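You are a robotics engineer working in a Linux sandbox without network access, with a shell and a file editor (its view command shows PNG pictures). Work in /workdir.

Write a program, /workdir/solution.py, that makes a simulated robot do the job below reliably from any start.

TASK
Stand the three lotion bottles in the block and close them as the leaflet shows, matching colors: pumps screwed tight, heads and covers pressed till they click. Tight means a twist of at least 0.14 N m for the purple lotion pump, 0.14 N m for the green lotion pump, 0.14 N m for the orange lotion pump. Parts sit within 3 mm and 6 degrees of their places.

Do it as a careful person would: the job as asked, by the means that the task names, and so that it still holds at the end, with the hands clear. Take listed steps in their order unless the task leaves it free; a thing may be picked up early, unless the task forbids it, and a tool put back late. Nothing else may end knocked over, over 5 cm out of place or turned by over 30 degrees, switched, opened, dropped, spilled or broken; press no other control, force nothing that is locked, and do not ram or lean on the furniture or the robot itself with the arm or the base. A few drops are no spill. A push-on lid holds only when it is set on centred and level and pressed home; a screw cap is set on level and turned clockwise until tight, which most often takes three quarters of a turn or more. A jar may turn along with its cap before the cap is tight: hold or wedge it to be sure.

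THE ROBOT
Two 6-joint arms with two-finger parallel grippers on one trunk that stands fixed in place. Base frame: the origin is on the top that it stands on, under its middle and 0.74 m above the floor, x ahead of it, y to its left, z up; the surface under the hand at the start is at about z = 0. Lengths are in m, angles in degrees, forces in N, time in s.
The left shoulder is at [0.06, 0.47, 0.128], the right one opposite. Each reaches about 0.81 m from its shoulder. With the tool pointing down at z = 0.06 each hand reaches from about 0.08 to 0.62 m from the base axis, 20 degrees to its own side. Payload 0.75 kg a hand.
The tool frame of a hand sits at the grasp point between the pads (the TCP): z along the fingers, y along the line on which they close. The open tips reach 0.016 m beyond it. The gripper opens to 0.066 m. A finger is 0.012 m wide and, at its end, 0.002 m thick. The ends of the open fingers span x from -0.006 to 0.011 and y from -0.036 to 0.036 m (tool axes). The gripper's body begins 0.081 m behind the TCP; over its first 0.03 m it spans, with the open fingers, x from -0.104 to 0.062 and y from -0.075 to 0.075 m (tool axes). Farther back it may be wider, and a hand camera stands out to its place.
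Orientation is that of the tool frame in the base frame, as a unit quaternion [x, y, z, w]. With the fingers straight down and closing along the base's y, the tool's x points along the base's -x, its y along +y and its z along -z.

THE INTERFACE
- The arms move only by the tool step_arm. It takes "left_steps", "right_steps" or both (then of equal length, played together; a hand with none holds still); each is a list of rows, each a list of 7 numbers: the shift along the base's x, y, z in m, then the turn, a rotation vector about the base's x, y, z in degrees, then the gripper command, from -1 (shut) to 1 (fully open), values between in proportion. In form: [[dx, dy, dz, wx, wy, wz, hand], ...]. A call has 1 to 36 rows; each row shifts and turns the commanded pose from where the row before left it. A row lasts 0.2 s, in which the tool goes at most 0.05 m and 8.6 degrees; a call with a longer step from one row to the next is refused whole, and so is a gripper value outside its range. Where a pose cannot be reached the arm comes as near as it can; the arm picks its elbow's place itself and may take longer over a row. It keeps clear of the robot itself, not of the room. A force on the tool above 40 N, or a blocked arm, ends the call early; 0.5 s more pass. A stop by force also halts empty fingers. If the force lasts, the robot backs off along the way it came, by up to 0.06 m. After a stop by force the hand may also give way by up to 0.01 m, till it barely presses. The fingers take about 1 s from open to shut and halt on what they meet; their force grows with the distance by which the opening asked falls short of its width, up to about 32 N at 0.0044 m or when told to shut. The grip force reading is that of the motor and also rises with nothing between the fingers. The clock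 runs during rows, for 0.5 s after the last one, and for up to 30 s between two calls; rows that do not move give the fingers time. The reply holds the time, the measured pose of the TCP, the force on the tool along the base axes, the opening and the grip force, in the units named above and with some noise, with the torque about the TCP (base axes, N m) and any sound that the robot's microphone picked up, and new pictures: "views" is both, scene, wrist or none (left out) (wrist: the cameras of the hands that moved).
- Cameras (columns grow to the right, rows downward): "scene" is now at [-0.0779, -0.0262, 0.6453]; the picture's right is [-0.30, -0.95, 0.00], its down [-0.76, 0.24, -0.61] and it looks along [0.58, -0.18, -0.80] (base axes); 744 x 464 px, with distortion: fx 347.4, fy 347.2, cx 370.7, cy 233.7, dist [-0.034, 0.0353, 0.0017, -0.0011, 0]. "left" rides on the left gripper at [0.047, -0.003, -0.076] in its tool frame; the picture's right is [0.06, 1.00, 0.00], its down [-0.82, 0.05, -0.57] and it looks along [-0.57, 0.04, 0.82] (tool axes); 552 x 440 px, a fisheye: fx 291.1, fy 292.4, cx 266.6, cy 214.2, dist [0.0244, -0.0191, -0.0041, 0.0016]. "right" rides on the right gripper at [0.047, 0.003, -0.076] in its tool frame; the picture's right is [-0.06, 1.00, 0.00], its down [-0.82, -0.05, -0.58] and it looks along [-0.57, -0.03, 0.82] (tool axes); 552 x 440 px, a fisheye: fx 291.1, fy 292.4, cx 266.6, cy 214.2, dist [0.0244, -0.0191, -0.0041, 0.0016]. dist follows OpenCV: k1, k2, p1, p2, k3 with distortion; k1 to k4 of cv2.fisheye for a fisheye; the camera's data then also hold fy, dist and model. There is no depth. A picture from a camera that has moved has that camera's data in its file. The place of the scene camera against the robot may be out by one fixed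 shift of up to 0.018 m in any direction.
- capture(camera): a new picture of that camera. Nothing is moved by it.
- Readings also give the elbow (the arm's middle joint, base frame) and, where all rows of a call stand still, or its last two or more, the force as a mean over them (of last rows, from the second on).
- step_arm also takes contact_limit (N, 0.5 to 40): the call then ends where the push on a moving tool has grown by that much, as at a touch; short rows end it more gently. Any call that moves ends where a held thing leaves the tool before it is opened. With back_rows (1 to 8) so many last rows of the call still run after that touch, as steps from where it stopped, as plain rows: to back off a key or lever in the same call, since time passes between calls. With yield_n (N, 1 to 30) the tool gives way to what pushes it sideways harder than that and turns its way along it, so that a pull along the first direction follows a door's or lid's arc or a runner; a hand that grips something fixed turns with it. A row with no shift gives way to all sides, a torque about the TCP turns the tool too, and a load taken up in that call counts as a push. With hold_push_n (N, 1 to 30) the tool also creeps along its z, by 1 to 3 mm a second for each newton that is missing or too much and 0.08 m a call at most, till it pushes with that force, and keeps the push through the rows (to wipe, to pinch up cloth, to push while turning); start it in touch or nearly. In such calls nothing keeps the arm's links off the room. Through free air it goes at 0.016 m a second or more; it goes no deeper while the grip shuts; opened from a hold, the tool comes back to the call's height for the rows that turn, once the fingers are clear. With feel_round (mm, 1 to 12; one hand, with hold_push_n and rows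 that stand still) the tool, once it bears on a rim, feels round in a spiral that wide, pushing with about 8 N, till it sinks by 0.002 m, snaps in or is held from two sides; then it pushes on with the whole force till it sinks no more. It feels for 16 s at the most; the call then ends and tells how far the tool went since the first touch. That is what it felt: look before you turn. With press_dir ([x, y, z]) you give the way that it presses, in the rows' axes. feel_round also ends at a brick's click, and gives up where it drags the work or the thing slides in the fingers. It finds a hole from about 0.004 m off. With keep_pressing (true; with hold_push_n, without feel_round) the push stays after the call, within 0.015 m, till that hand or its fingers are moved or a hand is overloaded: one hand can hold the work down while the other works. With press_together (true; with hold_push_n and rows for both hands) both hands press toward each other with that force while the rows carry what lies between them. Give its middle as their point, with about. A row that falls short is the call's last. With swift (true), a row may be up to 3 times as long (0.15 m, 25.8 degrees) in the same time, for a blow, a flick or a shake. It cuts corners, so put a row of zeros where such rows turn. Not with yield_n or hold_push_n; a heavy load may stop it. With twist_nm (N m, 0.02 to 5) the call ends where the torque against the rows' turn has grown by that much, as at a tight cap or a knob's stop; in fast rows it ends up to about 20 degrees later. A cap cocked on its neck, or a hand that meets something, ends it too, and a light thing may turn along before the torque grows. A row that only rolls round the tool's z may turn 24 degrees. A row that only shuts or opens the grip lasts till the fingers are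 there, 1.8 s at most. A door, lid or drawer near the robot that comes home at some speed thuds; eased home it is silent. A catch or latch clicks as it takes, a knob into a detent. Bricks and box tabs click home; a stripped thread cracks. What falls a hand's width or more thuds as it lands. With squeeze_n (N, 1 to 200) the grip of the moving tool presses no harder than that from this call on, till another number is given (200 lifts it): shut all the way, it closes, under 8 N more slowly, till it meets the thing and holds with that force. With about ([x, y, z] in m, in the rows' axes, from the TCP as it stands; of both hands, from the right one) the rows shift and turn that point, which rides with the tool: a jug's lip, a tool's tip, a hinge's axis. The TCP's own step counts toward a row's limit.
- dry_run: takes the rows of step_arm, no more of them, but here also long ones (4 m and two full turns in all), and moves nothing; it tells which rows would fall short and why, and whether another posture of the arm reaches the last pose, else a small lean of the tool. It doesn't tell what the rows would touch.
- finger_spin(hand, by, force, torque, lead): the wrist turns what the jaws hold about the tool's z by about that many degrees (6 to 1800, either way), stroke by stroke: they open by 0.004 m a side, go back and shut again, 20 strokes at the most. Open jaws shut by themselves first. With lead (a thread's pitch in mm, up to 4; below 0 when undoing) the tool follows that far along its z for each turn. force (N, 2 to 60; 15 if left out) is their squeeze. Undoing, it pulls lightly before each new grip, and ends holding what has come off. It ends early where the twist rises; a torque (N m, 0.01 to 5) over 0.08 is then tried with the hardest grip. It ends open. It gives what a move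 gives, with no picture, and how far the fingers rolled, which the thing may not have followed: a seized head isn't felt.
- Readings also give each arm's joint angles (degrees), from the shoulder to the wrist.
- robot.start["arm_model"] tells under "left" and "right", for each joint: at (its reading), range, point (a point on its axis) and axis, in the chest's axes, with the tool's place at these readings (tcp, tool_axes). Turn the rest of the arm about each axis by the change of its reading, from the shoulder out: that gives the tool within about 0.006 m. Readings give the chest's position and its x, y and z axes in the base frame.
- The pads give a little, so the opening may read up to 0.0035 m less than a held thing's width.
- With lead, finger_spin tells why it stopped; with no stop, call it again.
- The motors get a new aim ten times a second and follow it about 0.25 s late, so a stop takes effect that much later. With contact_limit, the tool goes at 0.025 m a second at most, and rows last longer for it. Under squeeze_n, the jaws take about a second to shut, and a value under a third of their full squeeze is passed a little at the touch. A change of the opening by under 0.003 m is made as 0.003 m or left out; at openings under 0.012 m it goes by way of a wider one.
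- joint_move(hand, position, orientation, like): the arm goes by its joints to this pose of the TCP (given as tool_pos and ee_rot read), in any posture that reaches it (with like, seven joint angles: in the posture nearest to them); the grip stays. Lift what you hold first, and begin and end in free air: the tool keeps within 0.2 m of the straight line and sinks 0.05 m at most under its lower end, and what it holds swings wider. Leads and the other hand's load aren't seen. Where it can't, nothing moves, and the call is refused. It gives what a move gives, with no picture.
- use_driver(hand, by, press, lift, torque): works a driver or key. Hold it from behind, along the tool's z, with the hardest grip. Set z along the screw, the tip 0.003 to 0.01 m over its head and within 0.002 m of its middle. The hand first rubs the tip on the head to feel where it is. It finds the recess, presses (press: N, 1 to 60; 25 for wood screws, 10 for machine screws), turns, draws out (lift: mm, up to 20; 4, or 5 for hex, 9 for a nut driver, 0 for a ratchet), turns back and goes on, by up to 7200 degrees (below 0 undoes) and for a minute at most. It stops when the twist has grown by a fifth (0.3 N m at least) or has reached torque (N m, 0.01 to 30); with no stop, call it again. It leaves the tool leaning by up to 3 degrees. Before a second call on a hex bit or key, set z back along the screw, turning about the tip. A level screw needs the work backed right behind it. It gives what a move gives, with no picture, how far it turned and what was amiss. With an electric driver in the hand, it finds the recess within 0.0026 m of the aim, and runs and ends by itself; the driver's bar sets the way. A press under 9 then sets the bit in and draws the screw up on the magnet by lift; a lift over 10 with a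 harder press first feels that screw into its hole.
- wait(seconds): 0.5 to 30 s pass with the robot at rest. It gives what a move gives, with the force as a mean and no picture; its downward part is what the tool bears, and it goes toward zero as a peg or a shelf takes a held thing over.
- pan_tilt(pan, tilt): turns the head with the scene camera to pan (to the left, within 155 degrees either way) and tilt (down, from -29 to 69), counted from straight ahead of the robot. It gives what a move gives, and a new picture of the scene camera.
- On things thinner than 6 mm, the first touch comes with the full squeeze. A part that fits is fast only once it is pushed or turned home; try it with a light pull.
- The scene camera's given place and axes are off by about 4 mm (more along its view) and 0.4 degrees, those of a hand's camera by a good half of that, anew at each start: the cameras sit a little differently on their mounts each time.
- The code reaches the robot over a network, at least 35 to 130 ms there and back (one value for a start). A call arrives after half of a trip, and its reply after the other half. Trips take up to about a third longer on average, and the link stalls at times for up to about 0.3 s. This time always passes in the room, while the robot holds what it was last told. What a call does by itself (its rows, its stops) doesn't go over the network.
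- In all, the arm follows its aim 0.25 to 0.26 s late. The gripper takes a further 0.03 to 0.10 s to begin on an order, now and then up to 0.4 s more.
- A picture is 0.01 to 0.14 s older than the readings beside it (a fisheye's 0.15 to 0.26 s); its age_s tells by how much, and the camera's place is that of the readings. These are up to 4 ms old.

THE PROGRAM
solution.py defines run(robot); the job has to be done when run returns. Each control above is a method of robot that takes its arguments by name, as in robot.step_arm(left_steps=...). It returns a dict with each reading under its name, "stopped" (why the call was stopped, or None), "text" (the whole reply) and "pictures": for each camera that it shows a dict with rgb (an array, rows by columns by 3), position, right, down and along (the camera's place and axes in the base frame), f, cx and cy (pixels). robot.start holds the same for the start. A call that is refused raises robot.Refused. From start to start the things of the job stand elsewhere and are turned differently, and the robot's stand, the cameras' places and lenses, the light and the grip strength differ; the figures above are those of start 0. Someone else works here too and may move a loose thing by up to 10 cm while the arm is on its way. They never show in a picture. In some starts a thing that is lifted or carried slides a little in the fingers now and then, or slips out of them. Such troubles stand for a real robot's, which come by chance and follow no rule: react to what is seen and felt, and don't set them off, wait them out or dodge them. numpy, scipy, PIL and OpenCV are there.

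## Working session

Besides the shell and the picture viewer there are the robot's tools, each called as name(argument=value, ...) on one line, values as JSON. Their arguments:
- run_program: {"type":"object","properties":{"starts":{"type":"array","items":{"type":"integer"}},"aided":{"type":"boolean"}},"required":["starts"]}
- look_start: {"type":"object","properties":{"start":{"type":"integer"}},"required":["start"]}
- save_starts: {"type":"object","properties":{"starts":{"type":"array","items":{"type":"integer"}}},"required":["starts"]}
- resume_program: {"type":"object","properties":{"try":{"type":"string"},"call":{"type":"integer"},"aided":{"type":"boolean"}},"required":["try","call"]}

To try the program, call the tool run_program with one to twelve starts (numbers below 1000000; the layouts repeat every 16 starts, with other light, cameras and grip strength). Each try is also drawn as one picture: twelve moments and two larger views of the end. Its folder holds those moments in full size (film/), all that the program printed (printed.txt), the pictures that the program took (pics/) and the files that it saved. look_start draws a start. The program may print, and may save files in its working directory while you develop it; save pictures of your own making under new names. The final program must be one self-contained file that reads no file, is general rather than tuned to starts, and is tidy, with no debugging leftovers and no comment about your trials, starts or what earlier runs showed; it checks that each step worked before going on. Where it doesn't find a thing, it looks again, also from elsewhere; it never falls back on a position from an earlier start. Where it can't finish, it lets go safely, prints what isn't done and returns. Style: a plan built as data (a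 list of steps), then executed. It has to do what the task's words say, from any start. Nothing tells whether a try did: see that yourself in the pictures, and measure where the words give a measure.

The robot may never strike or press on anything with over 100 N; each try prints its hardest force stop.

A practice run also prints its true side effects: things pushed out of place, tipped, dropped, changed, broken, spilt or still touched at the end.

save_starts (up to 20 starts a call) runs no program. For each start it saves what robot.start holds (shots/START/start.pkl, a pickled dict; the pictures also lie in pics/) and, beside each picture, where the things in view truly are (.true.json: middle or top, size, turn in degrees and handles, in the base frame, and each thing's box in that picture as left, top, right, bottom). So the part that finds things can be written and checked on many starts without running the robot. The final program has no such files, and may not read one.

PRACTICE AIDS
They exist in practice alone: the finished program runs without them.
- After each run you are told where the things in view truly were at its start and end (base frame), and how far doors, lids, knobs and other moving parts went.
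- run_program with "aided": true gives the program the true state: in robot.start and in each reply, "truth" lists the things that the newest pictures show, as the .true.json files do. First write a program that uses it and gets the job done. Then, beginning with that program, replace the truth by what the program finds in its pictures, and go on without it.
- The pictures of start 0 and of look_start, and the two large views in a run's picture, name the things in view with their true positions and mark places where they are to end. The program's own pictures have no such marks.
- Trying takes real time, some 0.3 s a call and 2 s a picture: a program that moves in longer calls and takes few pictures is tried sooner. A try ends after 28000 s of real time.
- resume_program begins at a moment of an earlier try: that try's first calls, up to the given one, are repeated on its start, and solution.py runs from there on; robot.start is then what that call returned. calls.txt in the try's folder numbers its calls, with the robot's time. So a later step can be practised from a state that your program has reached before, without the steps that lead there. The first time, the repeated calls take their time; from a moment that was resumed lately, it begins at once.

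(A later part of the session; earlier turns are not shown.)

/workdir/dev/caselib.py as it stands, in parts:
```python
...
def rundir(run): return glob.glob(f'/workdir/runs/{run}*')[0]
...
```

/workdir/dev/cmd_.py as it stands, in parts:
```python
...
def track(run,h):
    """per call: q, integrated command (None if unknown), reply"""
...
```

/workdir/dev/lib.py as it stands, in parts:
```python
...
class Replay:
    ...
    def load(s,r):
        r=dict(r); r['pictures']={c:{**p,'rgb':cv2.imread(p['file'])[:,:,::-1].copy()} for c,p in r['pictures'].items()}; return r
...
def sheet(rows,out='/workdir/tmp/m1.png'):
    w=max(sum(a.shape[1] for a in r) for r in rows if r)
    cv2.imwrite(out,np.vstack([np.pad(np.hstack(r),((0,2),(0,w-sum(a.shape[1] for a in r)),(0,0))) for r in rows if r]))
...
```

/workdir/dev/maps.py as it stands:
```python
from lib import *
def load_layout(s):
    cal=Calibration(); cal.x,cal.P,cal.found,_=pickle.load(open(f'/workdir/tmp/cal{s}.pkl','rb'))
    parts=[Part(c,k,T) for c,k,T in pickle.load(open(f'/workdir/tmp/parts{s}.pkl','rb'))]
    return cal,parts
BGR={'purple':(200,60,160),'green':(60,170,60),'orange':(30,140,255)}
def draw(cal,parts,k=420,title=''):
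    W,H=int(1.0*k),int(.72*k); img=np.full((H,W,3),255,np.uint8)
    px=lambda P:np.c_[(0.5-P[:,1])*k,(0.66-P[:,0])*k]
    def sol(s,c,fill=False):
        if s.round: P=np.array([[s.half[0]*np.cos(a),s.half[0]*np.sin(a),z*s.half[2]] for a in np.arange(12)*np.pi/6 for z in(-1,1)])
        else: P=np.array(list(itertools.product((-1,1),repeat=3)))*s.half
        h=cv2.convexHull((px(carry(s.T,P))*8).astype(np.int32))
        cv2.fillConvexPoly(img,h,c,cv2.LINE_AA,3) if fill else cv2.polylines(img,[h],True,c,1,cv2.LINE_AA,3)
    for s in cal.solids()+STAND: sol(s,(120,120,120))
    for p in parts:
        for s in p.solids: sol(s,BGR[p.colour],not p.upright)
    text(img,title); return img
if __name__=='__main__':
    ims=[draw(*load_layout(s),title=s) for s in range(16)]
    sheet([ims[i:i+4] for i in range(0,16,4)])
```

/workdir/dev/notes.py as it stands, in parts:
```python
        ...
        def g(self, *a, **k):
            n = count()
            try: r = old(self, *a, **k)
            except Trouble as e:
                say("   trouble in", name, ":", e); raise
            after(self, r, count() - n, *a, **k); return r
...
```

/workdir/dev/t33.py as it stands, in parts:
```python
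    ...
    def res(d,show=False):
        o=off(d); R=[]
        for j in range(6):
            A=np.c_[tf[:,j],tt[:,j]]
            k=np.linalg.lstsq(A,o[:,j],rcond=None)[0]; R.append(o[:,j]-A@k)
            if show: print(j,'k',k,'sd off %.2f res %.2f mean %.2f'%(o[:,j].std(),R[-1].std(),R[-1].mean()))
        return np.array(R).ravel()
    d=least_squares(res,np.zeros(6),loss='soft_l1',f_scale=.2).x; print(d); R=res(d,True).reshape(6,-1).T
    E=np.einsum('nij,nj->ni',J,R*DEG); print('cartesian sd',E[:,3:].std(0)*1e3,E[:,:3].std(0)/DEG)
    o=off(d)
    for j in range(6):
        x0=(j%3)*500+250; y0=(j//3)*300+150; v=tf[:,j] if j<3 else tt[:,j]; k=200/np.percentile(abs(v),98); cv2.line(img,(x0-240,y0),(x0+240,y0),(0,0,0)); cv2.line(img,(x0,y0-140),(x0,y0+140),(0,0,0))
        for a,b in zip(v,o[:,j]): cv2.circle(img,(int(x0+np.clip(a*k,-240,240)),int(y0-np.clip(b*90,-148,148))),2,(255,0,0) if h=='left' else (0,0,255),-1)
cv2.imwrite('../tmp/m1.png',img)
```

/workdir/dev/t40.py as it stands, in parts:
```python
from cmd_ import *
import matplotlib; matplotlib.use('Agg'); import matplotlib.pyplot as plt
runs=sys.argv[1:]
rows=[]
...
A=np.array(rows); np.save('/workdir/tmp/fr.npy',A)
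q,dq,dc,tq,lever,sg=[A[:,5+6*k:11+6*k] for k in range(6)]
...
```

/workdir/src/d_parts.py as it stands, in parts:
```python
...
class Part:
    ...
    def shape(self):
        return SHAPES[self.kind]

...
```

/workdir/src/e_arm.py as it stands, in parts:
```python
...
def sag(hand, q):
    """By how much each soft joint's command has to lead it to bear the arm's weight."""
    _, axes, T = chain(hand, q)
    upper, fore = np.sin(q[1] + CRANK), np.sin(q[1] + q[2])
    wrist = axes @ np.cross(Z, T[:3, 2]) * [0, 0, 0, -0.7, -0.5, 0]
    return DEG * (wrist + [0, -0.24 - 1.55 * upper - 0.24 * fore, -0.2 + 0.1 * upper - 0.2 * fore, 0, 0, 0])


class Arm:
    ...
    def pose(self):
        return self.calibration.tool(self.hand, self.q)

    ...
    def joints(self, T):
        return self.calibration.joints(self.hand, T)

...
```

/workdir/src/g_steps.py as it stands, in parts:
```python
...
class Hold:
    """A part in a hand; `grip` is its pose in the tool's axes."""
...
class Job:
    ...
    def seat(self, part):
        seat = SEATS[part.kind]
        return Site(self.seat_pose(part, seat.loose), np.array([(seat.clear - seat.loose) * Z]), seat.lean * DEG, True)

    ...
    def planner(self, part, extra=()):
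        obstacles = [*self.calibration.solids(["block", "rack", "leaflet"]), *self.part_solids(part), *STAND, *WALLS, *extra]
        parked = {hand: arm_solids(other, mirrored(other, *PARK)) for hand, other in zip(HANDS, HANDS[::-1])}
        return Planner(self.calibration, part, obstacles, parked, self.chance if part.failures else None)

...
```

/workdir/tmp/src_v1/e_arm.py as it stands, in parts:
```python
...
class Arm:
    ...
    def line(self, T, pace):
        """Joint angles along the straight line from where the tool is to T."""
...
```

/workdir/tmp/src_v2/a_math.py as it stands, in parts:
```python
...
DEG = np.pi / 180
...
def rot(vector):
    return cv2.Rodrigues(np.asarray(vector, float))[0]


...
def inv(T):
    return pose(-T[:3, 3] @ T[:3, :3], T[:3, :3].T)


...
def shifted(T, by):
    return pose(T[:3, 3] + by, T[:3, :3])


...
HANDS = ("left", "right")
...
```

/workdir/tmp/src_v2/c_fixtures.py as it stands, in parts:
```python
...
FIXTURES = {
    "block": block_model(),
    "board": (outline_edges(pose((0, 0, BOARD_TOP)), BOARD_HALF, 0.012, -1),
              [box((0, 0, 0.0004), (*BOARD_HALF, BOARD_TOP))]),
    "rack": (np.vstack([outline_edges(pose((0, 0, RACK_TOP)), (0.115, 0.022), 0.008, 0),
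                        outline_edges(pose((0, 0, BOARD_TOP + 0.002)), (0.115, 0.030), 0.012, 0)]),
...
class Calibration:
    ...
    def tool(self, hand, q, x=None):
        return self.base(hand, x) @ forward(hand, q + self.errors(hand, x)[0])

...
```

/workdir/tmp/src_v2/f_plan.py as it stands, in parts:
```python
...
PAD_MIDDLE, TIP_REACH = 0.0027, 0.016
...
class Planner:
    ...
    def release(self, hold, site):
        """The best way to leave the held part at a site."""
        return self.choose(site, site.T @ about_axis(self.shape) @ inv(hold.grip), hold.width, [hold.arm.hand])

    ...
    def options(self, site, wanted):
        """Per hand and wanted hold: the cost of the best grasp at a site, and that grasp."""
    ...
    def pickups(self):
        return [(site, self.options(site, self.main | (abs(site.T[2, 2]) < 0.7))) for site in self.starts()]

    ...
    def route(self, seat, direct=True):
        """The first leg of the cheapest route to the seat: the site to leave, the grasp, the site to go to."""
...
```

View /workdir/tmp/m1.png

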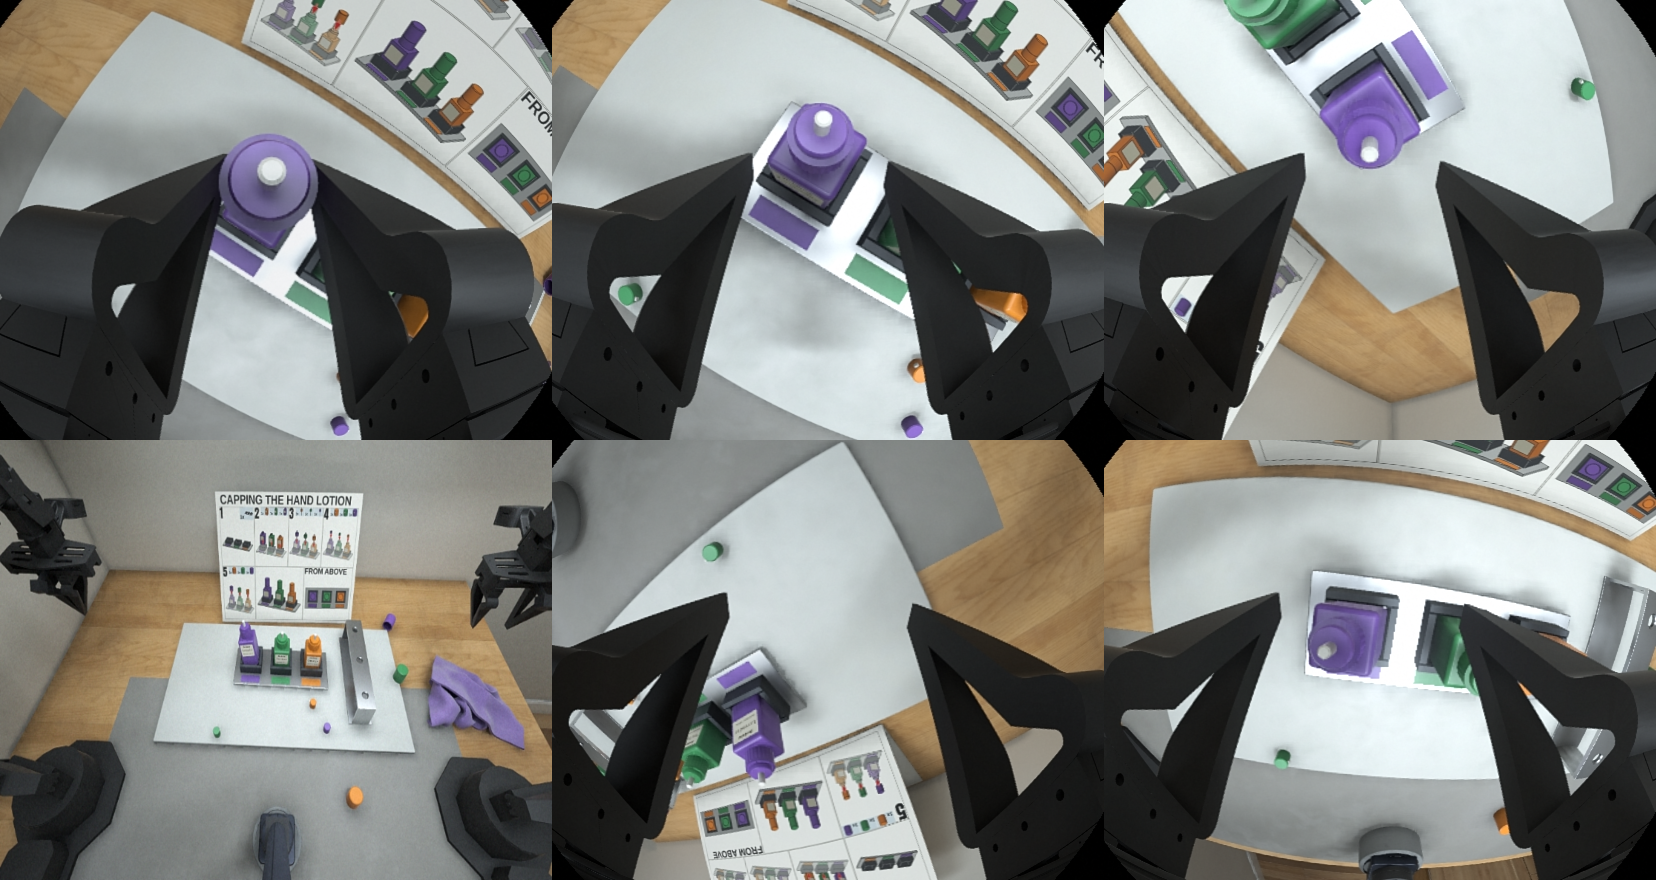

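```bash
cd /workdir/dev && cat >> lib.py <<'E'
PAL=[(200,80,0),(0,140,255),(0,160,0),(0,0,220),(180,0,180),(100,100,100),(200,200,0),(0,90,130)]
def plot(series,title='',size=(520,400)):
    """series: (x,y,colour index,marker)"""
    W,H=size; img=np.full((H,W,3),255,np.uint8); xs=np.concatenate([s[0] for s in series]); ys=np.concatenate([s[1] for s in series])
    if not len(xs): return img
    x0,x1,y0,y1=xs.min(),xs.max()+1e-9,ys.min(),ys.max()+1e-9
    f=lambda x,y:(int(45+(x-x0)/(x1-x0)*(W-55)),int(H-20-(y-y0)/(y1-y0)*(H-40)))
    def ticks(a,b):
        st=10**np.floor(np.log10((b-a)/4)); st*=max(k for k in(1,2,5) if k*st<=(b-a)/4); return np.arange(np.ceil(a/st),b/st)*st
    for t in ticks(x0,x1): cv2.line(img,f(t,y0),f(t,y1),(220,220,220)); cv2.putText(img,'%.3g'%t,(f(t,y0)[0]-10,H-5),0,.35,(0,0,0))
    for t in ticks(y0,y1): cv2.line(img,f(x0,t),f(x1,t),(220,220,220) if abs(t)>1e-9 else (120,120,120)); cv2.putText(img,'%.3g'%t,(2,f(x0,t)[1]+3),0,.35,(0,0,0))
    for x,y,c,m in series:
        for a,b in zip(x,y): cv2.circle(img,f(a,b),2,PAL[c%8],-1) if m=='.' else cv2.drawMarker(img,f(a,b),PAL[c%8],cv2.MARKER_TILTED_CROSS,10,2)
    cv2.putText(img,title,(60,14),0,.5,(0,0,0)); return img
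E
python3 - <<'E'
s=open('t40.py').read()
s=s.replace("import matplotlib; matplotlib.use('Agg'); import matplotlib.pyplot as plt\n","")
s=s[:s.index('fig,ax')]+'''ims=[]
for j in range(6):
    m=(np.abs(dq[:,j])>1*DEG)&(np.sign(dq[:,j])==np.sign(dc[:,j]))&(np.abs(dc[:,j])>.05*DEG); S=[]
    x=sg[:,j]/DEG if j in(1,2,3,4) else lever[:,1]
    for ri in range(len(runs)):
      for hi in (0,1):
        k=m&(A[:,0]==ri)&(A[:,1]==hi)
        for held,mk in((0,'.'),(1,'x')): S.append((x[k&(A[:,3]==held)],tq[k&(A[:,3]==held),j],2*ri+hi,mk))
    ims.append(plot(S,'joint %d'%(j+1)))
sheet([ims[:3],ims[3:]])
'''
open('t40.py','w').write(s)
E
python3 t40.py 023_start0 023_start13
```

```text
(no output)
```

View /workdir/tmp/m1.png

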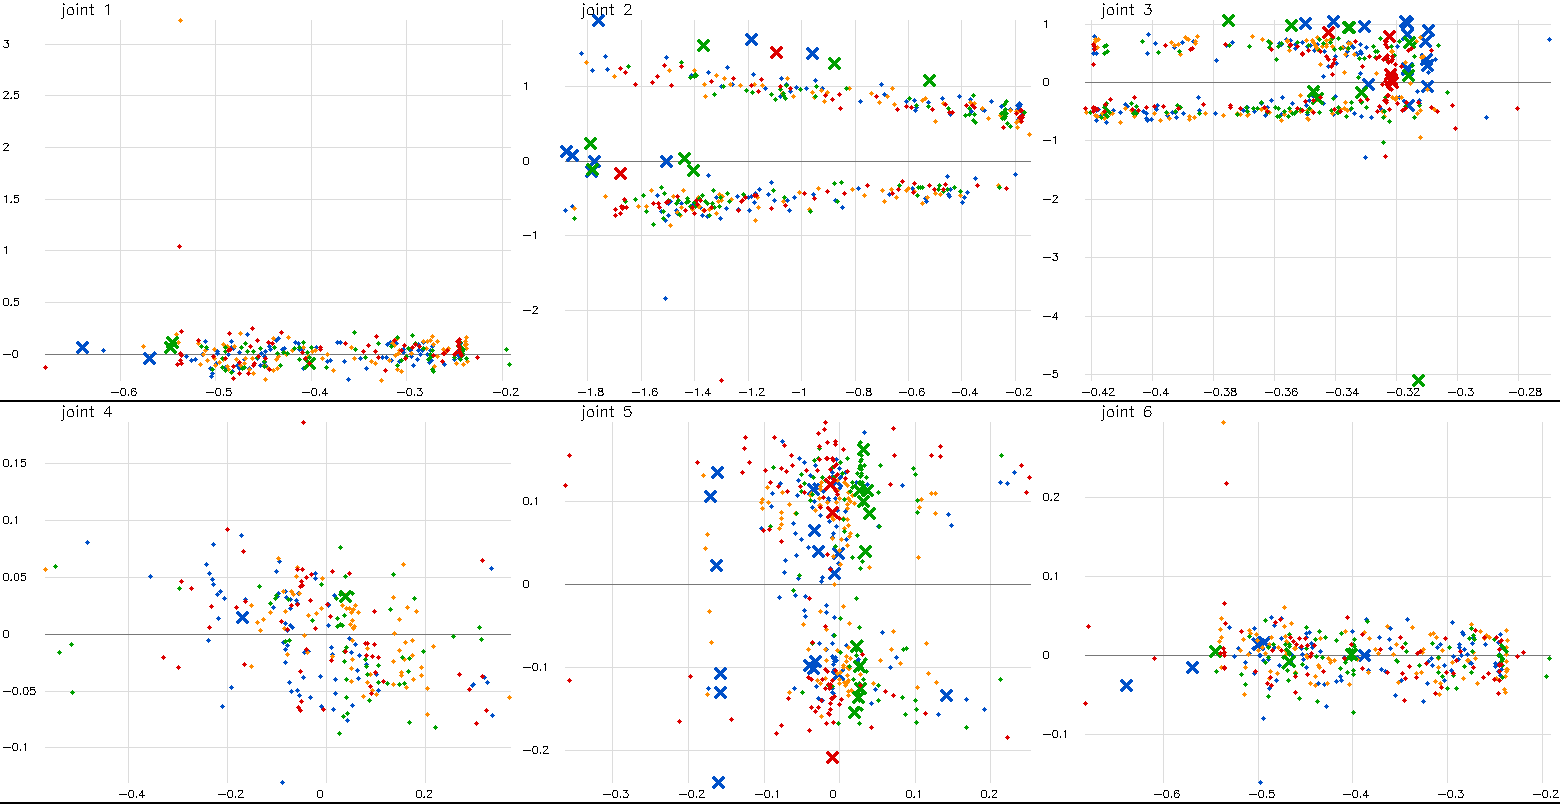

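```bash
cd /workdir/dev && cat > t41.py <<'E'
from cmd_ import *
from scipy.optimize import least_squares
A=np.load('/workdir/tmp/fr.npy'); q,dq,dc,tq,lever,sg=[A[:,5+6*k:11+6*k] for k in range(6)]
held=A[:,3]; light=A[:,4]*(1-held)
def rfit(F,y,s):
    r=least_squares(lambda p:F@p-y,np.zeros(F.shape[1]),loss='cauchy',f_scale=s); return r.x,np.median(np.abs(r.fun))*1.48
for j in range(6):
    m=(np.abs(dq[:,j])>1*DEG)&(np.sign(dq[:,j])==np.sign(dc[:,j]))&(np.abs(dc[:,j])>.05*DEG)
    s=np.sign(dc[:,j]); g=sg[:,j]/DEG
    F=np.c_[s,s*np.abs(g),s*0+1,g,-held*lever[:,j],s*held*np.abs(lever[:,j]),-light*lever[:,j]]
    print(j+1,m.sum(),'s, s|g|, 1, g, W, sW, light',*[np.round(x,3).tolist() for x in rfit(F[m],tq[m,j],.1 if j<3 else .03)])
    for ri in (0,1):
        for hi in (0,1):
            k=m&(A[:,0]==ri)&(A[:,1]==hi)&(held==0)
            if j in(1,2): print('     ',ri,hi,*[np.round(x,3).tolist() for x in rfit(F[k][:,:4] if j==1 else F[k][:,[0,2]],tq[k,j],.1)])
# slack
D=[]
for run in ('023_start0','023_start13'):
  for h in HANDS:
    o=track(run,h); last=None
    for i,d in o.items():
        if last and d['seg']==last['seg'] and d['tq'] is not None and last['tq'] is not None and np.abs(d['q']-last['q'])[:5].max()<5*DEG:
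            off=lambda d:(d['c']-d['q']-sag(h,d['q']))/DEG
            D.append(np.r_[off(d)-off(last),d['tq']-last['tq']])
        last=d
D=np.array(D); D=D[np.isfinite(D).all(1)]
sheet([[plot([(D[np.abs(D[:,6+j])<3,6+j],D[np.abs(D[:,6+j])<3,j],0,'.')],'joint %d off vs torque'%(j+1)) for j in r] for r in((0,1,2),(3,4,5))])
for j in range(6): print(j+1,rfit(-D[:,[6+j]],D[:,j],.2),1/rfit(-D[:,[j]],D[:,6+j],.2)[0])
E
python3 t41.py
```

```text
1 323 s, s|g|, 1, g, W, sW, light [-0.061, 0.0, 0.007, 0.0, 0.0, 0.0, 0.0] 0.071
2 390 s, s|g|, 1, g, W, sW, light [-0.412, -0.305, 0.135, -0.094, 1.183, -0.055, 0.059] 0.094
      0 0 [-0.478, -0.277, 0.132, -0.109] 0.111
      0 1 [-0.43, -0.3, 0.1, -0.124] 0.096
      1 0 [-0.389, -0.308, 0.118, -0.114] 0.091
      1 1 [-0.389, -0.312, 0.15, -0.079] 0.069
3 448 s, s|g|, 1, g, W, sW, light [-0.064, -1.307, -0.133, -0.556, 1.528, 0.186, 0.075] 0.123
      0 0 [-0.548, 0.063] 0.125
      0 1 [-0.596, 0.072] 0.089
      1 0 [-0.544, 0.065] 0.089
      1 1 [-0.442, 0.024] 0.112
4 255 s, s|g|, 1, g, W, sW, light [-0.023, -0.047, 0.001, -0.026, -0.632, -0.193, -0.027] 0.023
5 455 s, s|g|, 1, g, W, sW, light [-0.111, -0.076, 0.001, 0.016, 0.096, 0.137, 0.112] 0.036
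6 369 s, s|g|, 1, g, W, sW, light [-0.008, -0.007, 0.0, 0.0, 0.0, 0.0, 0.0] 0.023
1 (array([0.16]), np.float64(0.05437649888666927)) [5.79]
2 (array([0.1]), np.float64(0.1116427569913179)) [1.35]
3 (array([0.24]), np.float64(0.1591812886899088)) [2.07]
4 (array([0.53]), np.float64(0.08361729539583816)) [45.]
5 (array([0.77]), np.float64(0.1550699227035244)) [21.73]
6 (array([0.42]), np.float64(0.06907134016091496)) [45.04]
```

View /workdir/tmp/m1.png

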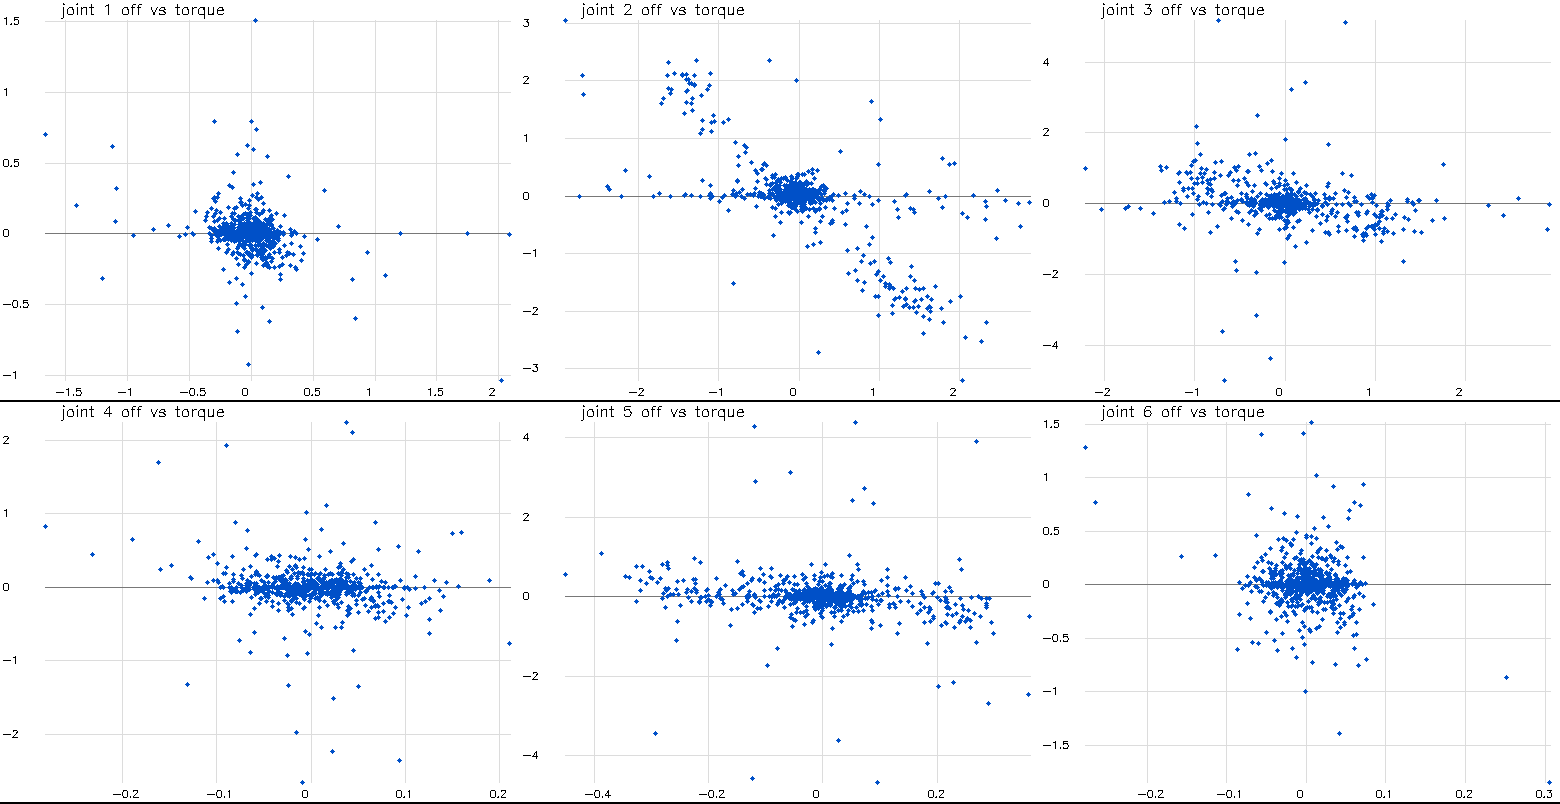

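```bash
cd /workdir/dev && cat caselib.py; cat fake.py | head -90; cat allfake.sh
```

```text
from lib import *
from t19 import draw_part
import zlib
US=lambda l:[Solid(*s) for s in l]
def rundir(run): return glob.glob(f'/workdir/runs/{run}*')[0]
def load_cases(run):
    d=rundir(run); cases,raw,states=pickle.load(open(d+'/cases.pkl','rb'))
    files={c:sorted(glob.glob(d+f'/pics/*_{c}.png'),key=lambda f:int(os.path.basename(f).split('_')[0])) for c in('left','right','scene')}
    def view(key,T):
        d=raw[key]; v=View(d['camera'],{**d['picture'],'rgb':cv2.imread(files[key[0]][key[1]])[:,:,::-1].copy()},d['q']); v.T=T
        v.usable=np.unpackbits(np.frombuffer(zlib.decompress(d['usable']),np.uint8))[:v.usable.size].reshape(v.usable.shape).astype(bool); v.screens=US(d['screens']); v.find_colours(d['white']); return v
    return cases,view,states
"""kinematic dry run of the job: no vision, perfect arms"""
from maps import *
exec(open('/workdir/dev/notes.py').read())
class Robot:
    class Refused(Exception): pass
    def __init__(s,cal):
        s.T={h:forward(h,cal.joints(h,mirrored(h,*PARK))) for h in HANDS}; s.w={h:.066 for h in HANDS}; s.n=0; s.t=0; s.turned=0; s.C={h:forward(h,(q:=inverse(h,s.T[h]))+sag(h,q)) for h in HANDS}; s.band=FRICTION*1.0; s.start=s.state()
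    def state(s,**k):
        r=dict(time=s.t,stopped=None,text='',**{}); 
        for h in HANDS:
            r.update({h+'_tool_pos':s.T[h][:3,3],h+'_ee_rot':Rotation.from_matrix(s.T[h][:3,:3]).as_quat(),h+'_joint angles':np.insert(inverse(h,s.T[h]),2,0)/DEG,h+'_gripper_width':s.w[h],h+'_force':0,h+'_torque':np.zeros(3),h+'_mean force':np.zeros(3)})
        r.update(k); return r
    def step_arm(s,**k):
        h='left' if 'left_steps' in k else 'right'; s.n+=1; s.t+=.5; j=s.job
        for w in k[h+'_steps']:
            s.C[h]=nudged(s.C[h],np.r_[np.array(w[3:6])*DEG,w[:3]]); s.t+=.2; q=inverse(h,s.T[h]); c=inverse(h,s.C[h])
            if not np.isfinite(c).all(): print('OUT OF REACH'); s.C[h]=s.T[h]; return s.state(stopped='reach')
            c=c-sag(h,c-sag(h,c)); s.T[h]=forward(h,np.clip(q,c-s.band,c+s.band))
            if 'twist_nm' in k:
                s.turned+=abs(w[5])
                if s.turned>650: s.C[h]=s.T[h]; return s.state(stopped='twist')
        o=(w[6]+1)/2*.066; s.w[h]=o if o>0 else s.width-.001
        if 'feel_round' in k:
            se=SEATS[j.hold.part.kind]; s.T[h]=shifted(s.T[h],-Z*(se.entry-se.loose+.002)); s.C[h]=s.T[h]; s.turned=0; return s.state(stopped='felt',heard='snap' if j.hold.part.kind=='cover' else None)
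        return s.state(heard='snap' if 'hold_push_n' in k else None)
class V: to_arm=np.eye(4); aligned=True; met={'block':[],'rack':[]}
class Fake(Job):
    def look(s,arm):
        for p in s.parts.values():
            if p.done: p.T=s.seat_pose(p)
        if s.hold: s.hold.part.T=arm.pose@s.hold.grip
        return V()
    def refit(s,*a): pass
    def check_hold(s,v): return 0
    def survey(s,anew):
        s.n=getattr(s,'n',0)+1
        if s.n>3: raise End
        for a in s.arms.values(): s.park(a)
    def grip(s,arm,part,w): s.link.robot.width=w; Job.grip(s,arm,part,w)
def _lead(a):
    R=a.link.robot; q=inverse(a.hand,R.T[a.hand]); return inverse(a.hand,R.C[a.hand])-q-sag(a.hand,q)
Arm.lead=_lead
def go(n):
    cal,parts=load_layout(n); R=Robot(cal); j=R.job=Fake(R); j.calibration=cal
    for a in j.arms.values(): a.calibration=cal
    for p in parts: j.parts[p.colour,p.kind].T=p.T
    out=open(f'/workdir/tmp/fake{n}.txt','w',buffering=1); install_notes(out,lambda:R.n); t=time.time(); print(n,end=' ')
    try: j.work()
    except End: pass
    L=open(out.name).read().split('\n'); print('   cpu %.0f t %.0f calls %d legs %d'%(time.time()-t,R.t,R.n,sum(' route ' in l for l in L)),[l.split('=====')[1] for l in L if 'set_aside' in l],'max cost',max(float(l.split(' c')[-1].split()[0]) for l in L if ' route ' in l and 'trouble' not in l),flush=True)
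if __name__=='__main__':
    for n in map(int,sys.argv[1:]): go(n)
export OMP_NUM_THREADS=1 OPENBLAS_NUM_THREADS=1
(timeout 550 python3 fake.py $1 > ../tmp/o1 2>&1 & timeout 550 python3 fake.py $2 > ../tmp/o2 2>&1; wait); cat ../tmp/o1 ../tmp/o2 | sed -z 's/All three bottles are closed.\n/ok/g'
```

```bash
cd /workdir && sed -n 1,330p src/c_fixtures.py
```

```text
# ---------------------------------------------------------------- block, board, rack and leaflet

TABLE = box((0.3, 0, -0.1), (1, 1, 0.1003))
BOARD_TOP, BOARD_HALF = 0.010, (0.1592, 0.3292)
POCKET_FLOOR, POCKET_TOP, POCKET_INNER, POCKET_OUTER = 0.0207, 0.0445, 0.02175, 0.0296
POCKETS = {colour: np.array([0.0082, y, POCKET_FLOOR]) for colour, y in zip(COLOURS, (0.085, 0.0, -0.085))}
PATCH_X, PATCH_HALF = -0.0358, (0.009, 0.026)
RACK_TOP = 0.0766
LEAFLET = pose(turn=rot(Y * 26.8 * DEG)) @ pose((0, 0, 0.1485))


def outline_edges(T, half, step, polarity, far_side_only=False):
    """Samples of a rectangle's edges: point, tangent, outward, polarity (+1: brighter outside), flag."""
    rows = []
    for axis, sign in itertools.product((0, 1), (-1, 1)):
        out, tangent = sign * T[:3, axis], T[:3, 1 - axis]
        n = max(2, round(2 * half[1 - axis] / step))
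        for s in (np.arange(n) + 0.5) / n * 2 - 1:
            point = T[:3, 3] + out * half[axis] + tangent * s * (half[1 - axis] - 0.002)
            rows.append([*point, *tangent, *out, polarity, far_side_only])
    return np.array(rows, float)


def block_model():
    edges = [outline_edges(pose((0, 0, POCKET_FLOOR)), (0.0496, 0.1318), 0.008, 0)]
    solids = [box((0, 0, 0.015), (0.0496, 0.1318, 0.0057))]
    wall, rise = (POCKET_OUTER - POCKET_INNER) / 2, (POCKET_TOP - POCKET_FLOOR) / 2
    for floor in POCKETS.values():
        edges += [outline_edges(pose(floor + 2 * rise * Z), [POCKET_OUTER] * 2, 0.005, 1, True),
                  outline_edges(pose(floor), [POCKET_OUTER] * 2, 0.005, 1),
                  outline_edges(pose(floor), [POCKET_INNER] * 2, 0.005, -1),
                  outline_edges(pose((PATCH_X, *floor[1:])), PATCH_HALF, 0.005, 0)]
        for way in (X, -X, Y, -Y):
            half = np.where(way != 0, wall, [POCKET_OUTER, POCKET_OUTER, rise])
            solids.append(box(floor + way * (POCKET_INNER + wall) + rise * Z, half))
    return np.vstack(edges), solids


FIXTURES = {
    "block": block_model(),
    "board": (outline_edges(pose((0, 0, BOARD_TOP)), BOARD_HALF, 0.012, -1),
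              [box((0, 0, 0.0004), (*BOARD_HALF, BOARD_TOP))]),
    "rack": (np.vstack([outline_edges(pose((0, 0, RACK_TOP)), (0.115, 0.022), 0.008, 0),
                        outline_edges(pose((0, 0, BOARD_TOP + 0.002)), (0.115, 0.030), 0.012, 0)]),
             [box((0, 0, RACK_TOP - 0.002), (0.115, 0.022, 0.002)), box((0, 0, 0.011), (0.115, 0.030, 0.0015)),
              box((0.1135, 0, 0.043), (0.002, 0.022, 0.033)), box((-0.1135, 0, 0.043), (0.002, 0.022, 0.033))]),
    "leaflet": (outline_edges(LEAFLET @ pose(turn=rot(Y * 90 * DEG)), (0.1485, 0.21), 0.02, -1),
                [Solid(LEAFLET @ pose((0.02, 0, 0)), np.array([0.022, 0.21, 0.15]))]),
}


def flat_pose(place):
    return pose((place[0], place[1], 0), rot(Z * place[2]))


def place_edges(edges, T):
    turned = (edges[:, :9].reshape(-1, 3, 3) @ T[:3, :3].T).reshape(-1, 9)
    return np.c_[turned[:, :3] + T[:3, 3], turned[:, 3:], edges[:, 9:]]


def image_normals(view, edges):
    uv = view.project(edges[:, :3])
    normals = unit(view.project(edges[:, :3] + 5e-4 * edges[:, 3:6]) - uv)[:, ::-1] * [-1, 1]
    outward = view.project(edges[:, :3] + 5e-4 * edges[:, 6:9]) - uv
    return uv, normals * np.where((outward * normals).sum(1) < 0, -1, 1)[:, None]


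def edge_maps(view, size, bins=16):
    """Per direction of rising brightness: how near each pixel is to such an edge."""
    grey = np.sqrt(view.image.mean(2))
    gx, gy = cv2.Sobel(grey, -1, 1, 0) / 8, cv2.Sobel(grey, -1, 0, 1) / 8
    strength, angle = np.minimum(np.hypot(gx, gy) / 0.35, 1) * view.usable, np.arctan2(gy, gx)
    maps = []
    for k in range(bins):
        near = (strength * np.maximum(np.cos(angle - 2 * np.pi * k / bins), 0) ** 12).astype(np.float32)
        near = cv2.GaussianBlur(cv2.dilate(near, np.ones((size, size))), (0, 0), size / 2)
        maps.append((near - 0.6 * cv2.blur(near, (41, 41))) * view.usable)
    return np.array(maps)


def edge_support(view, maps, uv, normals, polarity):
    bins = len(maps)
    k = np.round(np.arctan2(normals[..., 1], normals[..., 0]) * bins / (2 * np.pi)).astype(int)
    rows = np.clip(uv[..., 1] + 0.5, 0, maps.shape[1] - 1).astype(int)
    columns = np.clip(uv[..., 0] + 0.5, 0, maps.shape[2] - 1).astype(int)
    rising, falling = maps[k % bins, rows, columns], maps[(k + bins // 2) % bins, rows, columns]
    return np.where(polarity > 0, rising, np.where(polarity < 0, falling, np.maximum(rising, falling)))


def search_fixture(view, name, taken=()):
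    """The likeliest places (x, y, yaw) of a fixture in an overview picture, best first."""
    maps, edges, cache = edge_maps(view, 3), FIXTURES[name][0][::2], {}
    cell = 0.005
    margin = int(norm(edges[:, :2]).max() / cell) + 2
    xs, ys = np.arange(0.1, 0.66, cell), np.arange(-0.4, 0.4, cell)
    grid = np.stack(np.meshgrid(xs[0] + cell * np.arange(-margin, len(xs) + margin),
                                ys[0] + cell * np.arange(-margin, len(ys) + margin), indexing="ij"), -1)

    def level(z):
        return np.dstack([grid, np.full(grid.shape[:2], z)])

    def support(edge):
        """How well the picture shows such an edge at each cell of the grid."""
        key = tuple(edge[2:10].round(3))
        if key not in cache:
            rows = np.tile(edge[:9], (grid.size // 2, 1))
            rows[:, :3] = level(edge[2]).reshape(-1, 3)
            found = edge_support(view, maps, *image_normals(view, rows), edge[9])
            found[found > 0] *= view.sees(rows[found > 0, :3], taken)
            cache[key] = found.reshape(grid.shape[:2]).astype(np.float32)
        return cache[key]

    def window(image, offset):
        i, j = np.round(offset[:2] / cell).astype(int) + margin
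        return image[i:i + len(xs), j:j + len(ys)]

    patches = {c: view.tint_at(c, view.project(level(POCKET_FLOOR))) for c in COLOURS if name == "block"}
    yaws = np.arange(*{"block": (-180, 180, 3), "leaflet": (-21, 22, 2)}.get(name, (-90, 90, 2))) * DEG
    scores = np.zeros((len(yaws), len(xs), len(ys)), np.float32)
    for score, yaw in zip(scores, yaws):
        T, rounded = flat_pose((0, 0, yaw)), flat_pose((0, 0, round(yaw * 12 / np.pi) * np.pi / 12))
        for edge, alike in zip(place_edges(edges, T), place_edges(edges, rounded)):
            score += window(support(alike), edge) / len(edges)
        for colour, along in itertools.product(patches, (-0.018, 0, 0.018)):
            score += window(patches[colour], carry(T, [PATCH_X, POCKETS[colour][1] + along, 0])) / 25
    places = []
    for _ in range(5):
        k, i, j = np.unravel_index(scores.argmax(), scores.shape)
        places.append(np.array([xs[i], ys[j], yaws[k]]))
        scores[max(k - 2, 0):k + 3, max(i - 2, 0):i + 3, max(j - 2, 0):j + 3] = -1
    return places


class Calibration:
    """A Kalman filter over the arms' errors and the fixtures' places, fed by edges in pictures.

    Per arm: six joint offsets, a twist of its base and a twist of its camera's mount."""

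    ARM = np.r_[np.array([1.5, 1, 1, 4, 3, 4]) * DEG, [0.5 * DEG] * 3, 0.008, 0.008, 0.004,
                [0.25 * DEG] * 3, [0.0025] * 3]
    STRAY = {True: np.repeat([0.08 * DEG, 0.0004], 3), False: np.repeat([1.0 * DEG, 0.014], 3)}
    START = {"left": 0, "right": 18, **{name: 36 + 3 * i for i, name in enumerate(FIXTURES)}}

    def __init__(self):
        self.x = np.zeros(36 + 3 * len(FIXTURES))
        self.P = np.diag(np.r_[self.ARM, self.ARM, np.ones(3 * len(FIXTURES))] ** 2)
        self.found = []
        self.white = {}

    def errors(self, hand, x=None):
        return (self.x if x is None else x)[self.START[hand]:][:18].reshape(3, 6)

    def base(self, hand, x=None):
        return nudged(pose(SHOULDER[hand]), self.errors(hand, x)[1]) @ pose(-SHOULDER[hand])

    def tool(self, hand, q, x=None):
        return self.base(hand, x) @ forward(hand, q + self.errors(hand, x)[0])

    def joints(self, hand, T):
        return inverse(hand, inv(self.base(hand)) @ T) - self.errors(hand)[0]

    def camera(self, view, x=None):
        if view.camera not in HANDS:
            return view.read
        mount = nudged(np.eye(4), self.errors(view.camera, x)[2])
        return self.tool(view.camera, view.q, x) @ mount @ inv(forward(view.camera, view.q)) @ view.read

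    def place(self, name, x=None):
        return flat_pose((self.x if x is None else x)[self.START[name]:])

    def put(self, name, place):
        i = slice(self.START[name], self.START[name] + 3)
        self.x[i], self.P[i], self.P[:, i] = place, 0, 0
        self.P[i, i] = np.diag([0.01, 0.01, 3 * DEG]) ** 2
        self.found = [n for n in self.found if n != name] + [name]

    def loosen(self, name, shift, turn):
        i = slice(self.START[name], self.START[name] + 3)
        self.P[i, i] += np.diag([shift, shift, turn]) ** 2

    def drift(self, hand):
        """Allows for the play in an arm's joints, and for nudges to block and rack, between two pictures."""
        joints = self.START[hand] + np.arange(6)
        self.P[joints, joints] += (0.02 * DEG) ** 2
        for name in ("block", "rack"):
            self.loosen(name, 0.0003, 0.1 * DEG)

    def solids(self, names=None, x=None):
        return [s.placed(self.place(n, x)) for n in self.found if names is None or n in names
                for s in FIXTURES[n][1]]

    def visible_edges(self, view, x, others):
        """Edge samples in view; the last column holds their fixture's index in the state."""
        names = [n for n in self.found if n != "leaflet"]
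        edges = np.vstack([np.insert(place_edges(FIXTURES[n][0], self.place(n, x)), 11, self.START[n], 1)
                           for n in names])
        facing = ((edges[:, :3] - view.eye) * edges[:, 6:9]).sum(1) < 0
        edges = edges[view.sees(edges[:, :3]) & ~(facing & (edges[:, 10] > 0))]
        return edges[view.sees(edges[:, :3], self.solids(names, x) + list(others))]

    def camera_jacobian(self, view, x):
        """Twist of the camera per unit of each state and of the picture's own stray twist."""
        J = np.c_[np.zeros((6, len(self.x))), np.eye(6)]
        if view.camera in HANDS:
            T = self.camera(view, x)
            for i in self.START[view.camera] + np.arange(18):
                J[:, i] = twist_between(T, self.camera(view, x + 1e-5 * (np.arange(len(x)) == i))) / 1e-5
        return J

    def guesses(self, view, others):
        """Twists of a poorly known camera under which the fixtures' edges line up best."""
        edges = self.visible_edges(view, self.x, others)[::2]
        steps = np.arange(-10.5, 10.6, 1.5) * DEG
        turns = np.array([w for w in itertools.product(steps, repeat=3) if norm(np.array(w)) < 11 * DEG])
        R = Rotation.from_rotvec(turns).as_matrix()
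        pivot = carry(view.T, [0, 0.08, -0.07])
        eyes = pivot + R @ (view.eye - pivot)
        uv = view.lens((edges[:, :3] - eyes[:, None]) @ (R @ view.T[:3, :3]))
        normals = image_normals(view, edges)[1]
        scores = edge_support(view, edge_maps(view, 5), uv, normals, edges[:, 9]).sum(1)
        for _ in range(4):
            i = scores.argmax()
            scores[norm(turns - turns[i]) < 2.7 * DEG] = -np.inf
            yield np.r_[turns[i], eyes[i] - view.eye]

    def align(self, view, guess, reaches, others):
        """Iterated update from one picture: state, covariance, edges and whether each was met."""
        n = len(self.x)
        prior = np.r_[self.x, np.zeros(6)]
        weight = np.diag(np.r_[np.zeros(n), self.STRAY[view.camera in HANDS] ** -2])
        weight[:n, :n] = np.linalg.inv(self.P)
        x, H, met = np.r_[self.x, guess], weight, np.zeros(0, bool)
        for reach in reaches:
            view.T = nudged(self.camera(view, x), x[n:])
            edges = self.visible_edges(view, x, others)
            if len(edges) < 12:
                return prior, self.P, edges, np.zeros(len(edges), bool)

            def weigh(line, change, size):
                wrong = change.sum(2) * edges[:, 9:10] < 0
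                return np.minimum(size * np.where(wrong, 0.1, 1), 25) * view.at(view.usable, line)

            uv, normals = image_normals(view, edges)
            offsets, strength = edge_offsets(view, uv, normals, reach, weigh)
            g, index = view.gradient(edges[:, :3], normals), edges[:, 11].astype(int)
            J = -np.c_[np.cross(edges[:, :3] - view.eye, g), g] @ self.camera_jacobian(view, x)
            rows = np.arange(len(edges))
            J[rows, index], J[rows, index + 1] = g[:, 0], g[:, 1]
            J[rows, index + 2] = g[:, 1] * (edges[:, 0] - x[index]) - g[:, 0] * (edges[:, 1] - x[index + 1])
            step = np.zeros(n + 6)
            for _ in range(3):
                miss = offsets - J @ step
                w = (strength > 4) * np.minimum(strength / 15, 1) / (1 + (miss / (0.3 * reach)) ** 2) ** 2
                w = w / (0.6 * reach) ** 2
                H = J.T @ (J * w[:, None]) + weight
                step += np.linalg.solve(H, J.T @ (w * miss) - weight @ (x + step - prior))
            x, met = x + step, (strength > 4) & (np.abs(offsets - J @ step) < 1)
        view.T = nudged(self.camera(view, x), x[n:])
        return x, np.linalg.inv(H)[:n, :n], edges, met

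    def update(self, view, others=(), keep=True):
        """Sets the view's pose from the fixtures in it. Returns the share of edges met, per fixture."""
        view.T = self.camera(view)
        J = self.camera_jacobian(view, self.x)[:, :len(self.x)]
        doubt = np.sqrt(np.trace((J @ self.P @ J.T)[:3, :3]))
        if doubt > 1.2 * DEG and len(self.visible_edges(view, self.x, others)) > 24:
            tries = [self.align(view, g, (8, 6, 4, 3, 2, 2), others) for g in list(self.guesses(view, others))]
        else:
            wide = view.camera not in HANDS or doubt > 0.4 * DEG
            tries = [self.align(view, np.zeros(6), (8, 6, 4, 3, 2, 2) if wide else (4, 3, 2), others)]
        x, P, edges, met = max(tries, key=lambda t: t[3].sum())
        view.aligned = met.sum() >= 30 and met.mean() > 0.4
        view.T = nudged(self.camera(view, x), x[-6:]) if view.aligned else self.camera(view)
        if view.aligned and keep:
            self.x, self.P = x[:-6], (P + P.T) / 2
        return {n: met[edges[:, 11] == self.START[n]] for n in self.found}

    def balance(self, view):
        """Finds the view's colours, taking the board as white."""
        pixels = view.image[::4, ::4][view.usable[::4, ::4]]
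        if "board" in self.found:
            grid = np.array(list(itertools.product(np.linspace(-1, 1, 20), np.linspace(-1, 1, 40), [0])))
            points = carry(self.place("board"), grid * [*BOARD_HALF, 0] * 0.95 + BOARD_TOP * Z)
            pixels = sample(view.image, view.project(points[view.sees(points)]))
        pixels = pixels[(pixels.min(1) > 90) & (pixels.max(1) < 250) & (pixels.min(1) > 0.7 * pixels.max(1))]
        if len(pixels) > 60:
            self.white[view.camera] = np.median(pixels / pixels.mean(1, keepdims=True), 0)
        view.find_colours(self.white.get(view.camera, np.ones(3)))

    def confirm_fixture(self, view, name):
        """Whether the overview shows a known fixture about where it was."""
        if name not in self.found or name == "leaflet":
            return name in self.found
        if name != "board":
            self.loosen(name, 0.002, DEG)
        return self.update(view, keep=False)[name].mean() > 0.45

    def find_fixture(self, view, name):
        """Searches the overview for a fixture; the candidate whose edges are met best wins."""
        taken = self.solids(["block"]) if name == "rack" else []
        x, P, T, best = self.x.copy(), self.P.copy(), view.T, None
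        for place in search_fixture(view, name, taken):
            self.x, self.P = x.copy(), P.copy()
            self.put(name, place)
            if name == "leaflet":
                return True
            met = self.update(view)[name]
            if view.aligned and (best is None or met.sum() > 1.1 * best[0]):
                best = met.sum(), self.x, self.P, view.T
        _, self.x, self.P, view.T = best or (0, x, P, T)
        if best is None:
            self.found.remove(name)
        return best is not None
```

```bash
cd /workdir/dev && cat >> caselib.py <<'E'
def job_at(run,call):
    """a Job as it stood at the last step that began by this call"""
    d=rundir(run); cases,raw,states=pickle.load(open(d+'/cases.pkl','rb')); log=pickle.load(open(d+'/log.pkl','rb'))
    st=[s for s in states if s[0]<=call][-1]
    class R:
        class Refused(Exception): pass
        start=log[call][2]
    j=Job(R); j.calibration.x,j.calibration.P,j.calibration.found=st[3].copy(),st[4].astype(float),list(FIXTURES)
    for c,k,T,done in st[5]: j.parts[c,k].T,j.parts[c,k].done=T,done
    return j,st,cases
E
cat > t42.py <<'E'
from caselib import *
j,st,cases=job_at('023_start13',494); part=j.parts['purple','cover']; print(st[:3])
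pl=j.planner(part); start,g,site=pl.route(j.seat(part)); grip=inv(g.tool)@start.T
print(g.hand,g.cost,grip)
arm=j.arms[g.hand]
for turn in (0,-1,-2,-3,1,2):
    G=pose((PAD_MIDDLE,0,.01))@pose(turn=rot(Y*turn*DEG))@pose((-PAD_MIDDLE,0,-.01))@grip
    r=pl.release(Hold(arm,part,G,g.width),site); print(turn,'%.2f'%r.cost,np.arccos(-r.tool[2,2])/DEG,arm.joints(r.tool)/DEG,arm.joints(shifted(r.tool,site.way_out[-1]))/DEG)
print(pl.options(site,pl.main)[0].reshape(2,-1)[:,pl.main], [round(np.arccos(-h[2,2])/DEG*np.sign(h[0,2])) for h in pl.holds[pl.main]])
print(pl.pickups[0][1][0].reshape(2,-1)[:,pl.main])
E
python3 t42.py
```

```text
(484, 'place', 'purple cover')
right 0.14910319250408 [[ 0.4  -0.69 -0.61  0.  ]
 [-0.87 -0.5   0.   -0.  ]
 [-0.3   0.53 -0.79  0.01]
 [ 0.    0.    0.    1.  ]]
0 0.49 37.50000000000002 [68.98 46.8  43.08 -3.4  51.48 -2.74] [69.02 48.36 32.47 -3.47 60.53 -2.63]
-1 0.58 36.500000000000014 [68.99 47.91 40.6  -3.45 53.86 -2.7 ] [69.03 50.26 28.45 -3.5  63.65 -2.6 ]
-2 inf 35.500000000000014 [76.4  nan  nan  nan  nan  nan] [76.42   nan   nan   nan   nan   nan]
-3 inf 34.50000000000003 [76.23   nan   nan   nan   nan   nan] [76.26   nan   nan   nan   nan   nan]
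1 0.45 38.50000000000002 [68.97 45.79 45.38 -3.36 49.2  -2.78] [69.01 46.8  35.83 -3.43 57.73 -2.66]
2 0.44 39.500000000000014 [68.96 44.86 47.51 -3.31 46.98 -2.83] [69.   45.45 38.77 -3.38 55.13 -2.7 ]
[[ inf  inf  inf  inf  inf  inf  inf  inf  inf  inf  inf  inf  inf  inf  inf  inf  inf  inf 0.61 0.42 0.27 0.15 0.06 0.02 0.   0.02 0.06 0.14 0.26 0.42 0.62  inf  inf  inf  inf  inf  inf  inf  inf
   inf  inf  inf  inf  inf  inf  inf  inf  inf]
 [ inf  inf  inf  inf  inf  inf  inf  inf  inf  inf  inf  inf  inf  inf  inf  inf  inf  inf 0.68 0.76  inf  inf  inf  inf  inf  inf  inf  inf  inf 0.51 0.58  inf  inf  inf  inf  inf  inf  inf  inf
   inf  inf  inf  inf  inf  inf  inf  inf  inf]] [180, 172, 165, 157, 150, 142, 135, 128, 120, 113, 105, 97, 90, 82, 75, 67, 60, 52, 45, 38, 30, 22, 15, 7, 0, -8, -15, -23, -30, -38, -45, -52, -60, -68, -75, -82, -90, -98, -105, -112, -120, -128, -135, -142, -150, -158, -165, -172]
[[ inf  inf  inf  inf  inf  inf  inf  inf  inf  inf  inf  inf  inf  inf  inf  inf  inf  inf  inf  inf  inf  inf  inf  inf  inf  inf  inf  inf  inf  inf  inf  inf  inf  inf  inf  inf  inf  inf  inf
   inf  inf  inf  inf  inf  inf  inf  inf  inf]
 [ inf  inf  inf  inf  inf  inf  inf  inf  inf  inf  inf  inf  inf  inf  inf  inf  inf 1.4  0.15 0.1  0.06 0.03 0.01 0.   0.   0.   0.02 0.04 0.09 0.15 0.2  0.25 0.31  inf  inf  inf  inf  inf  inf
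   inf  inf  inf  inf  inf  inf  inf  inf  inf]]
```

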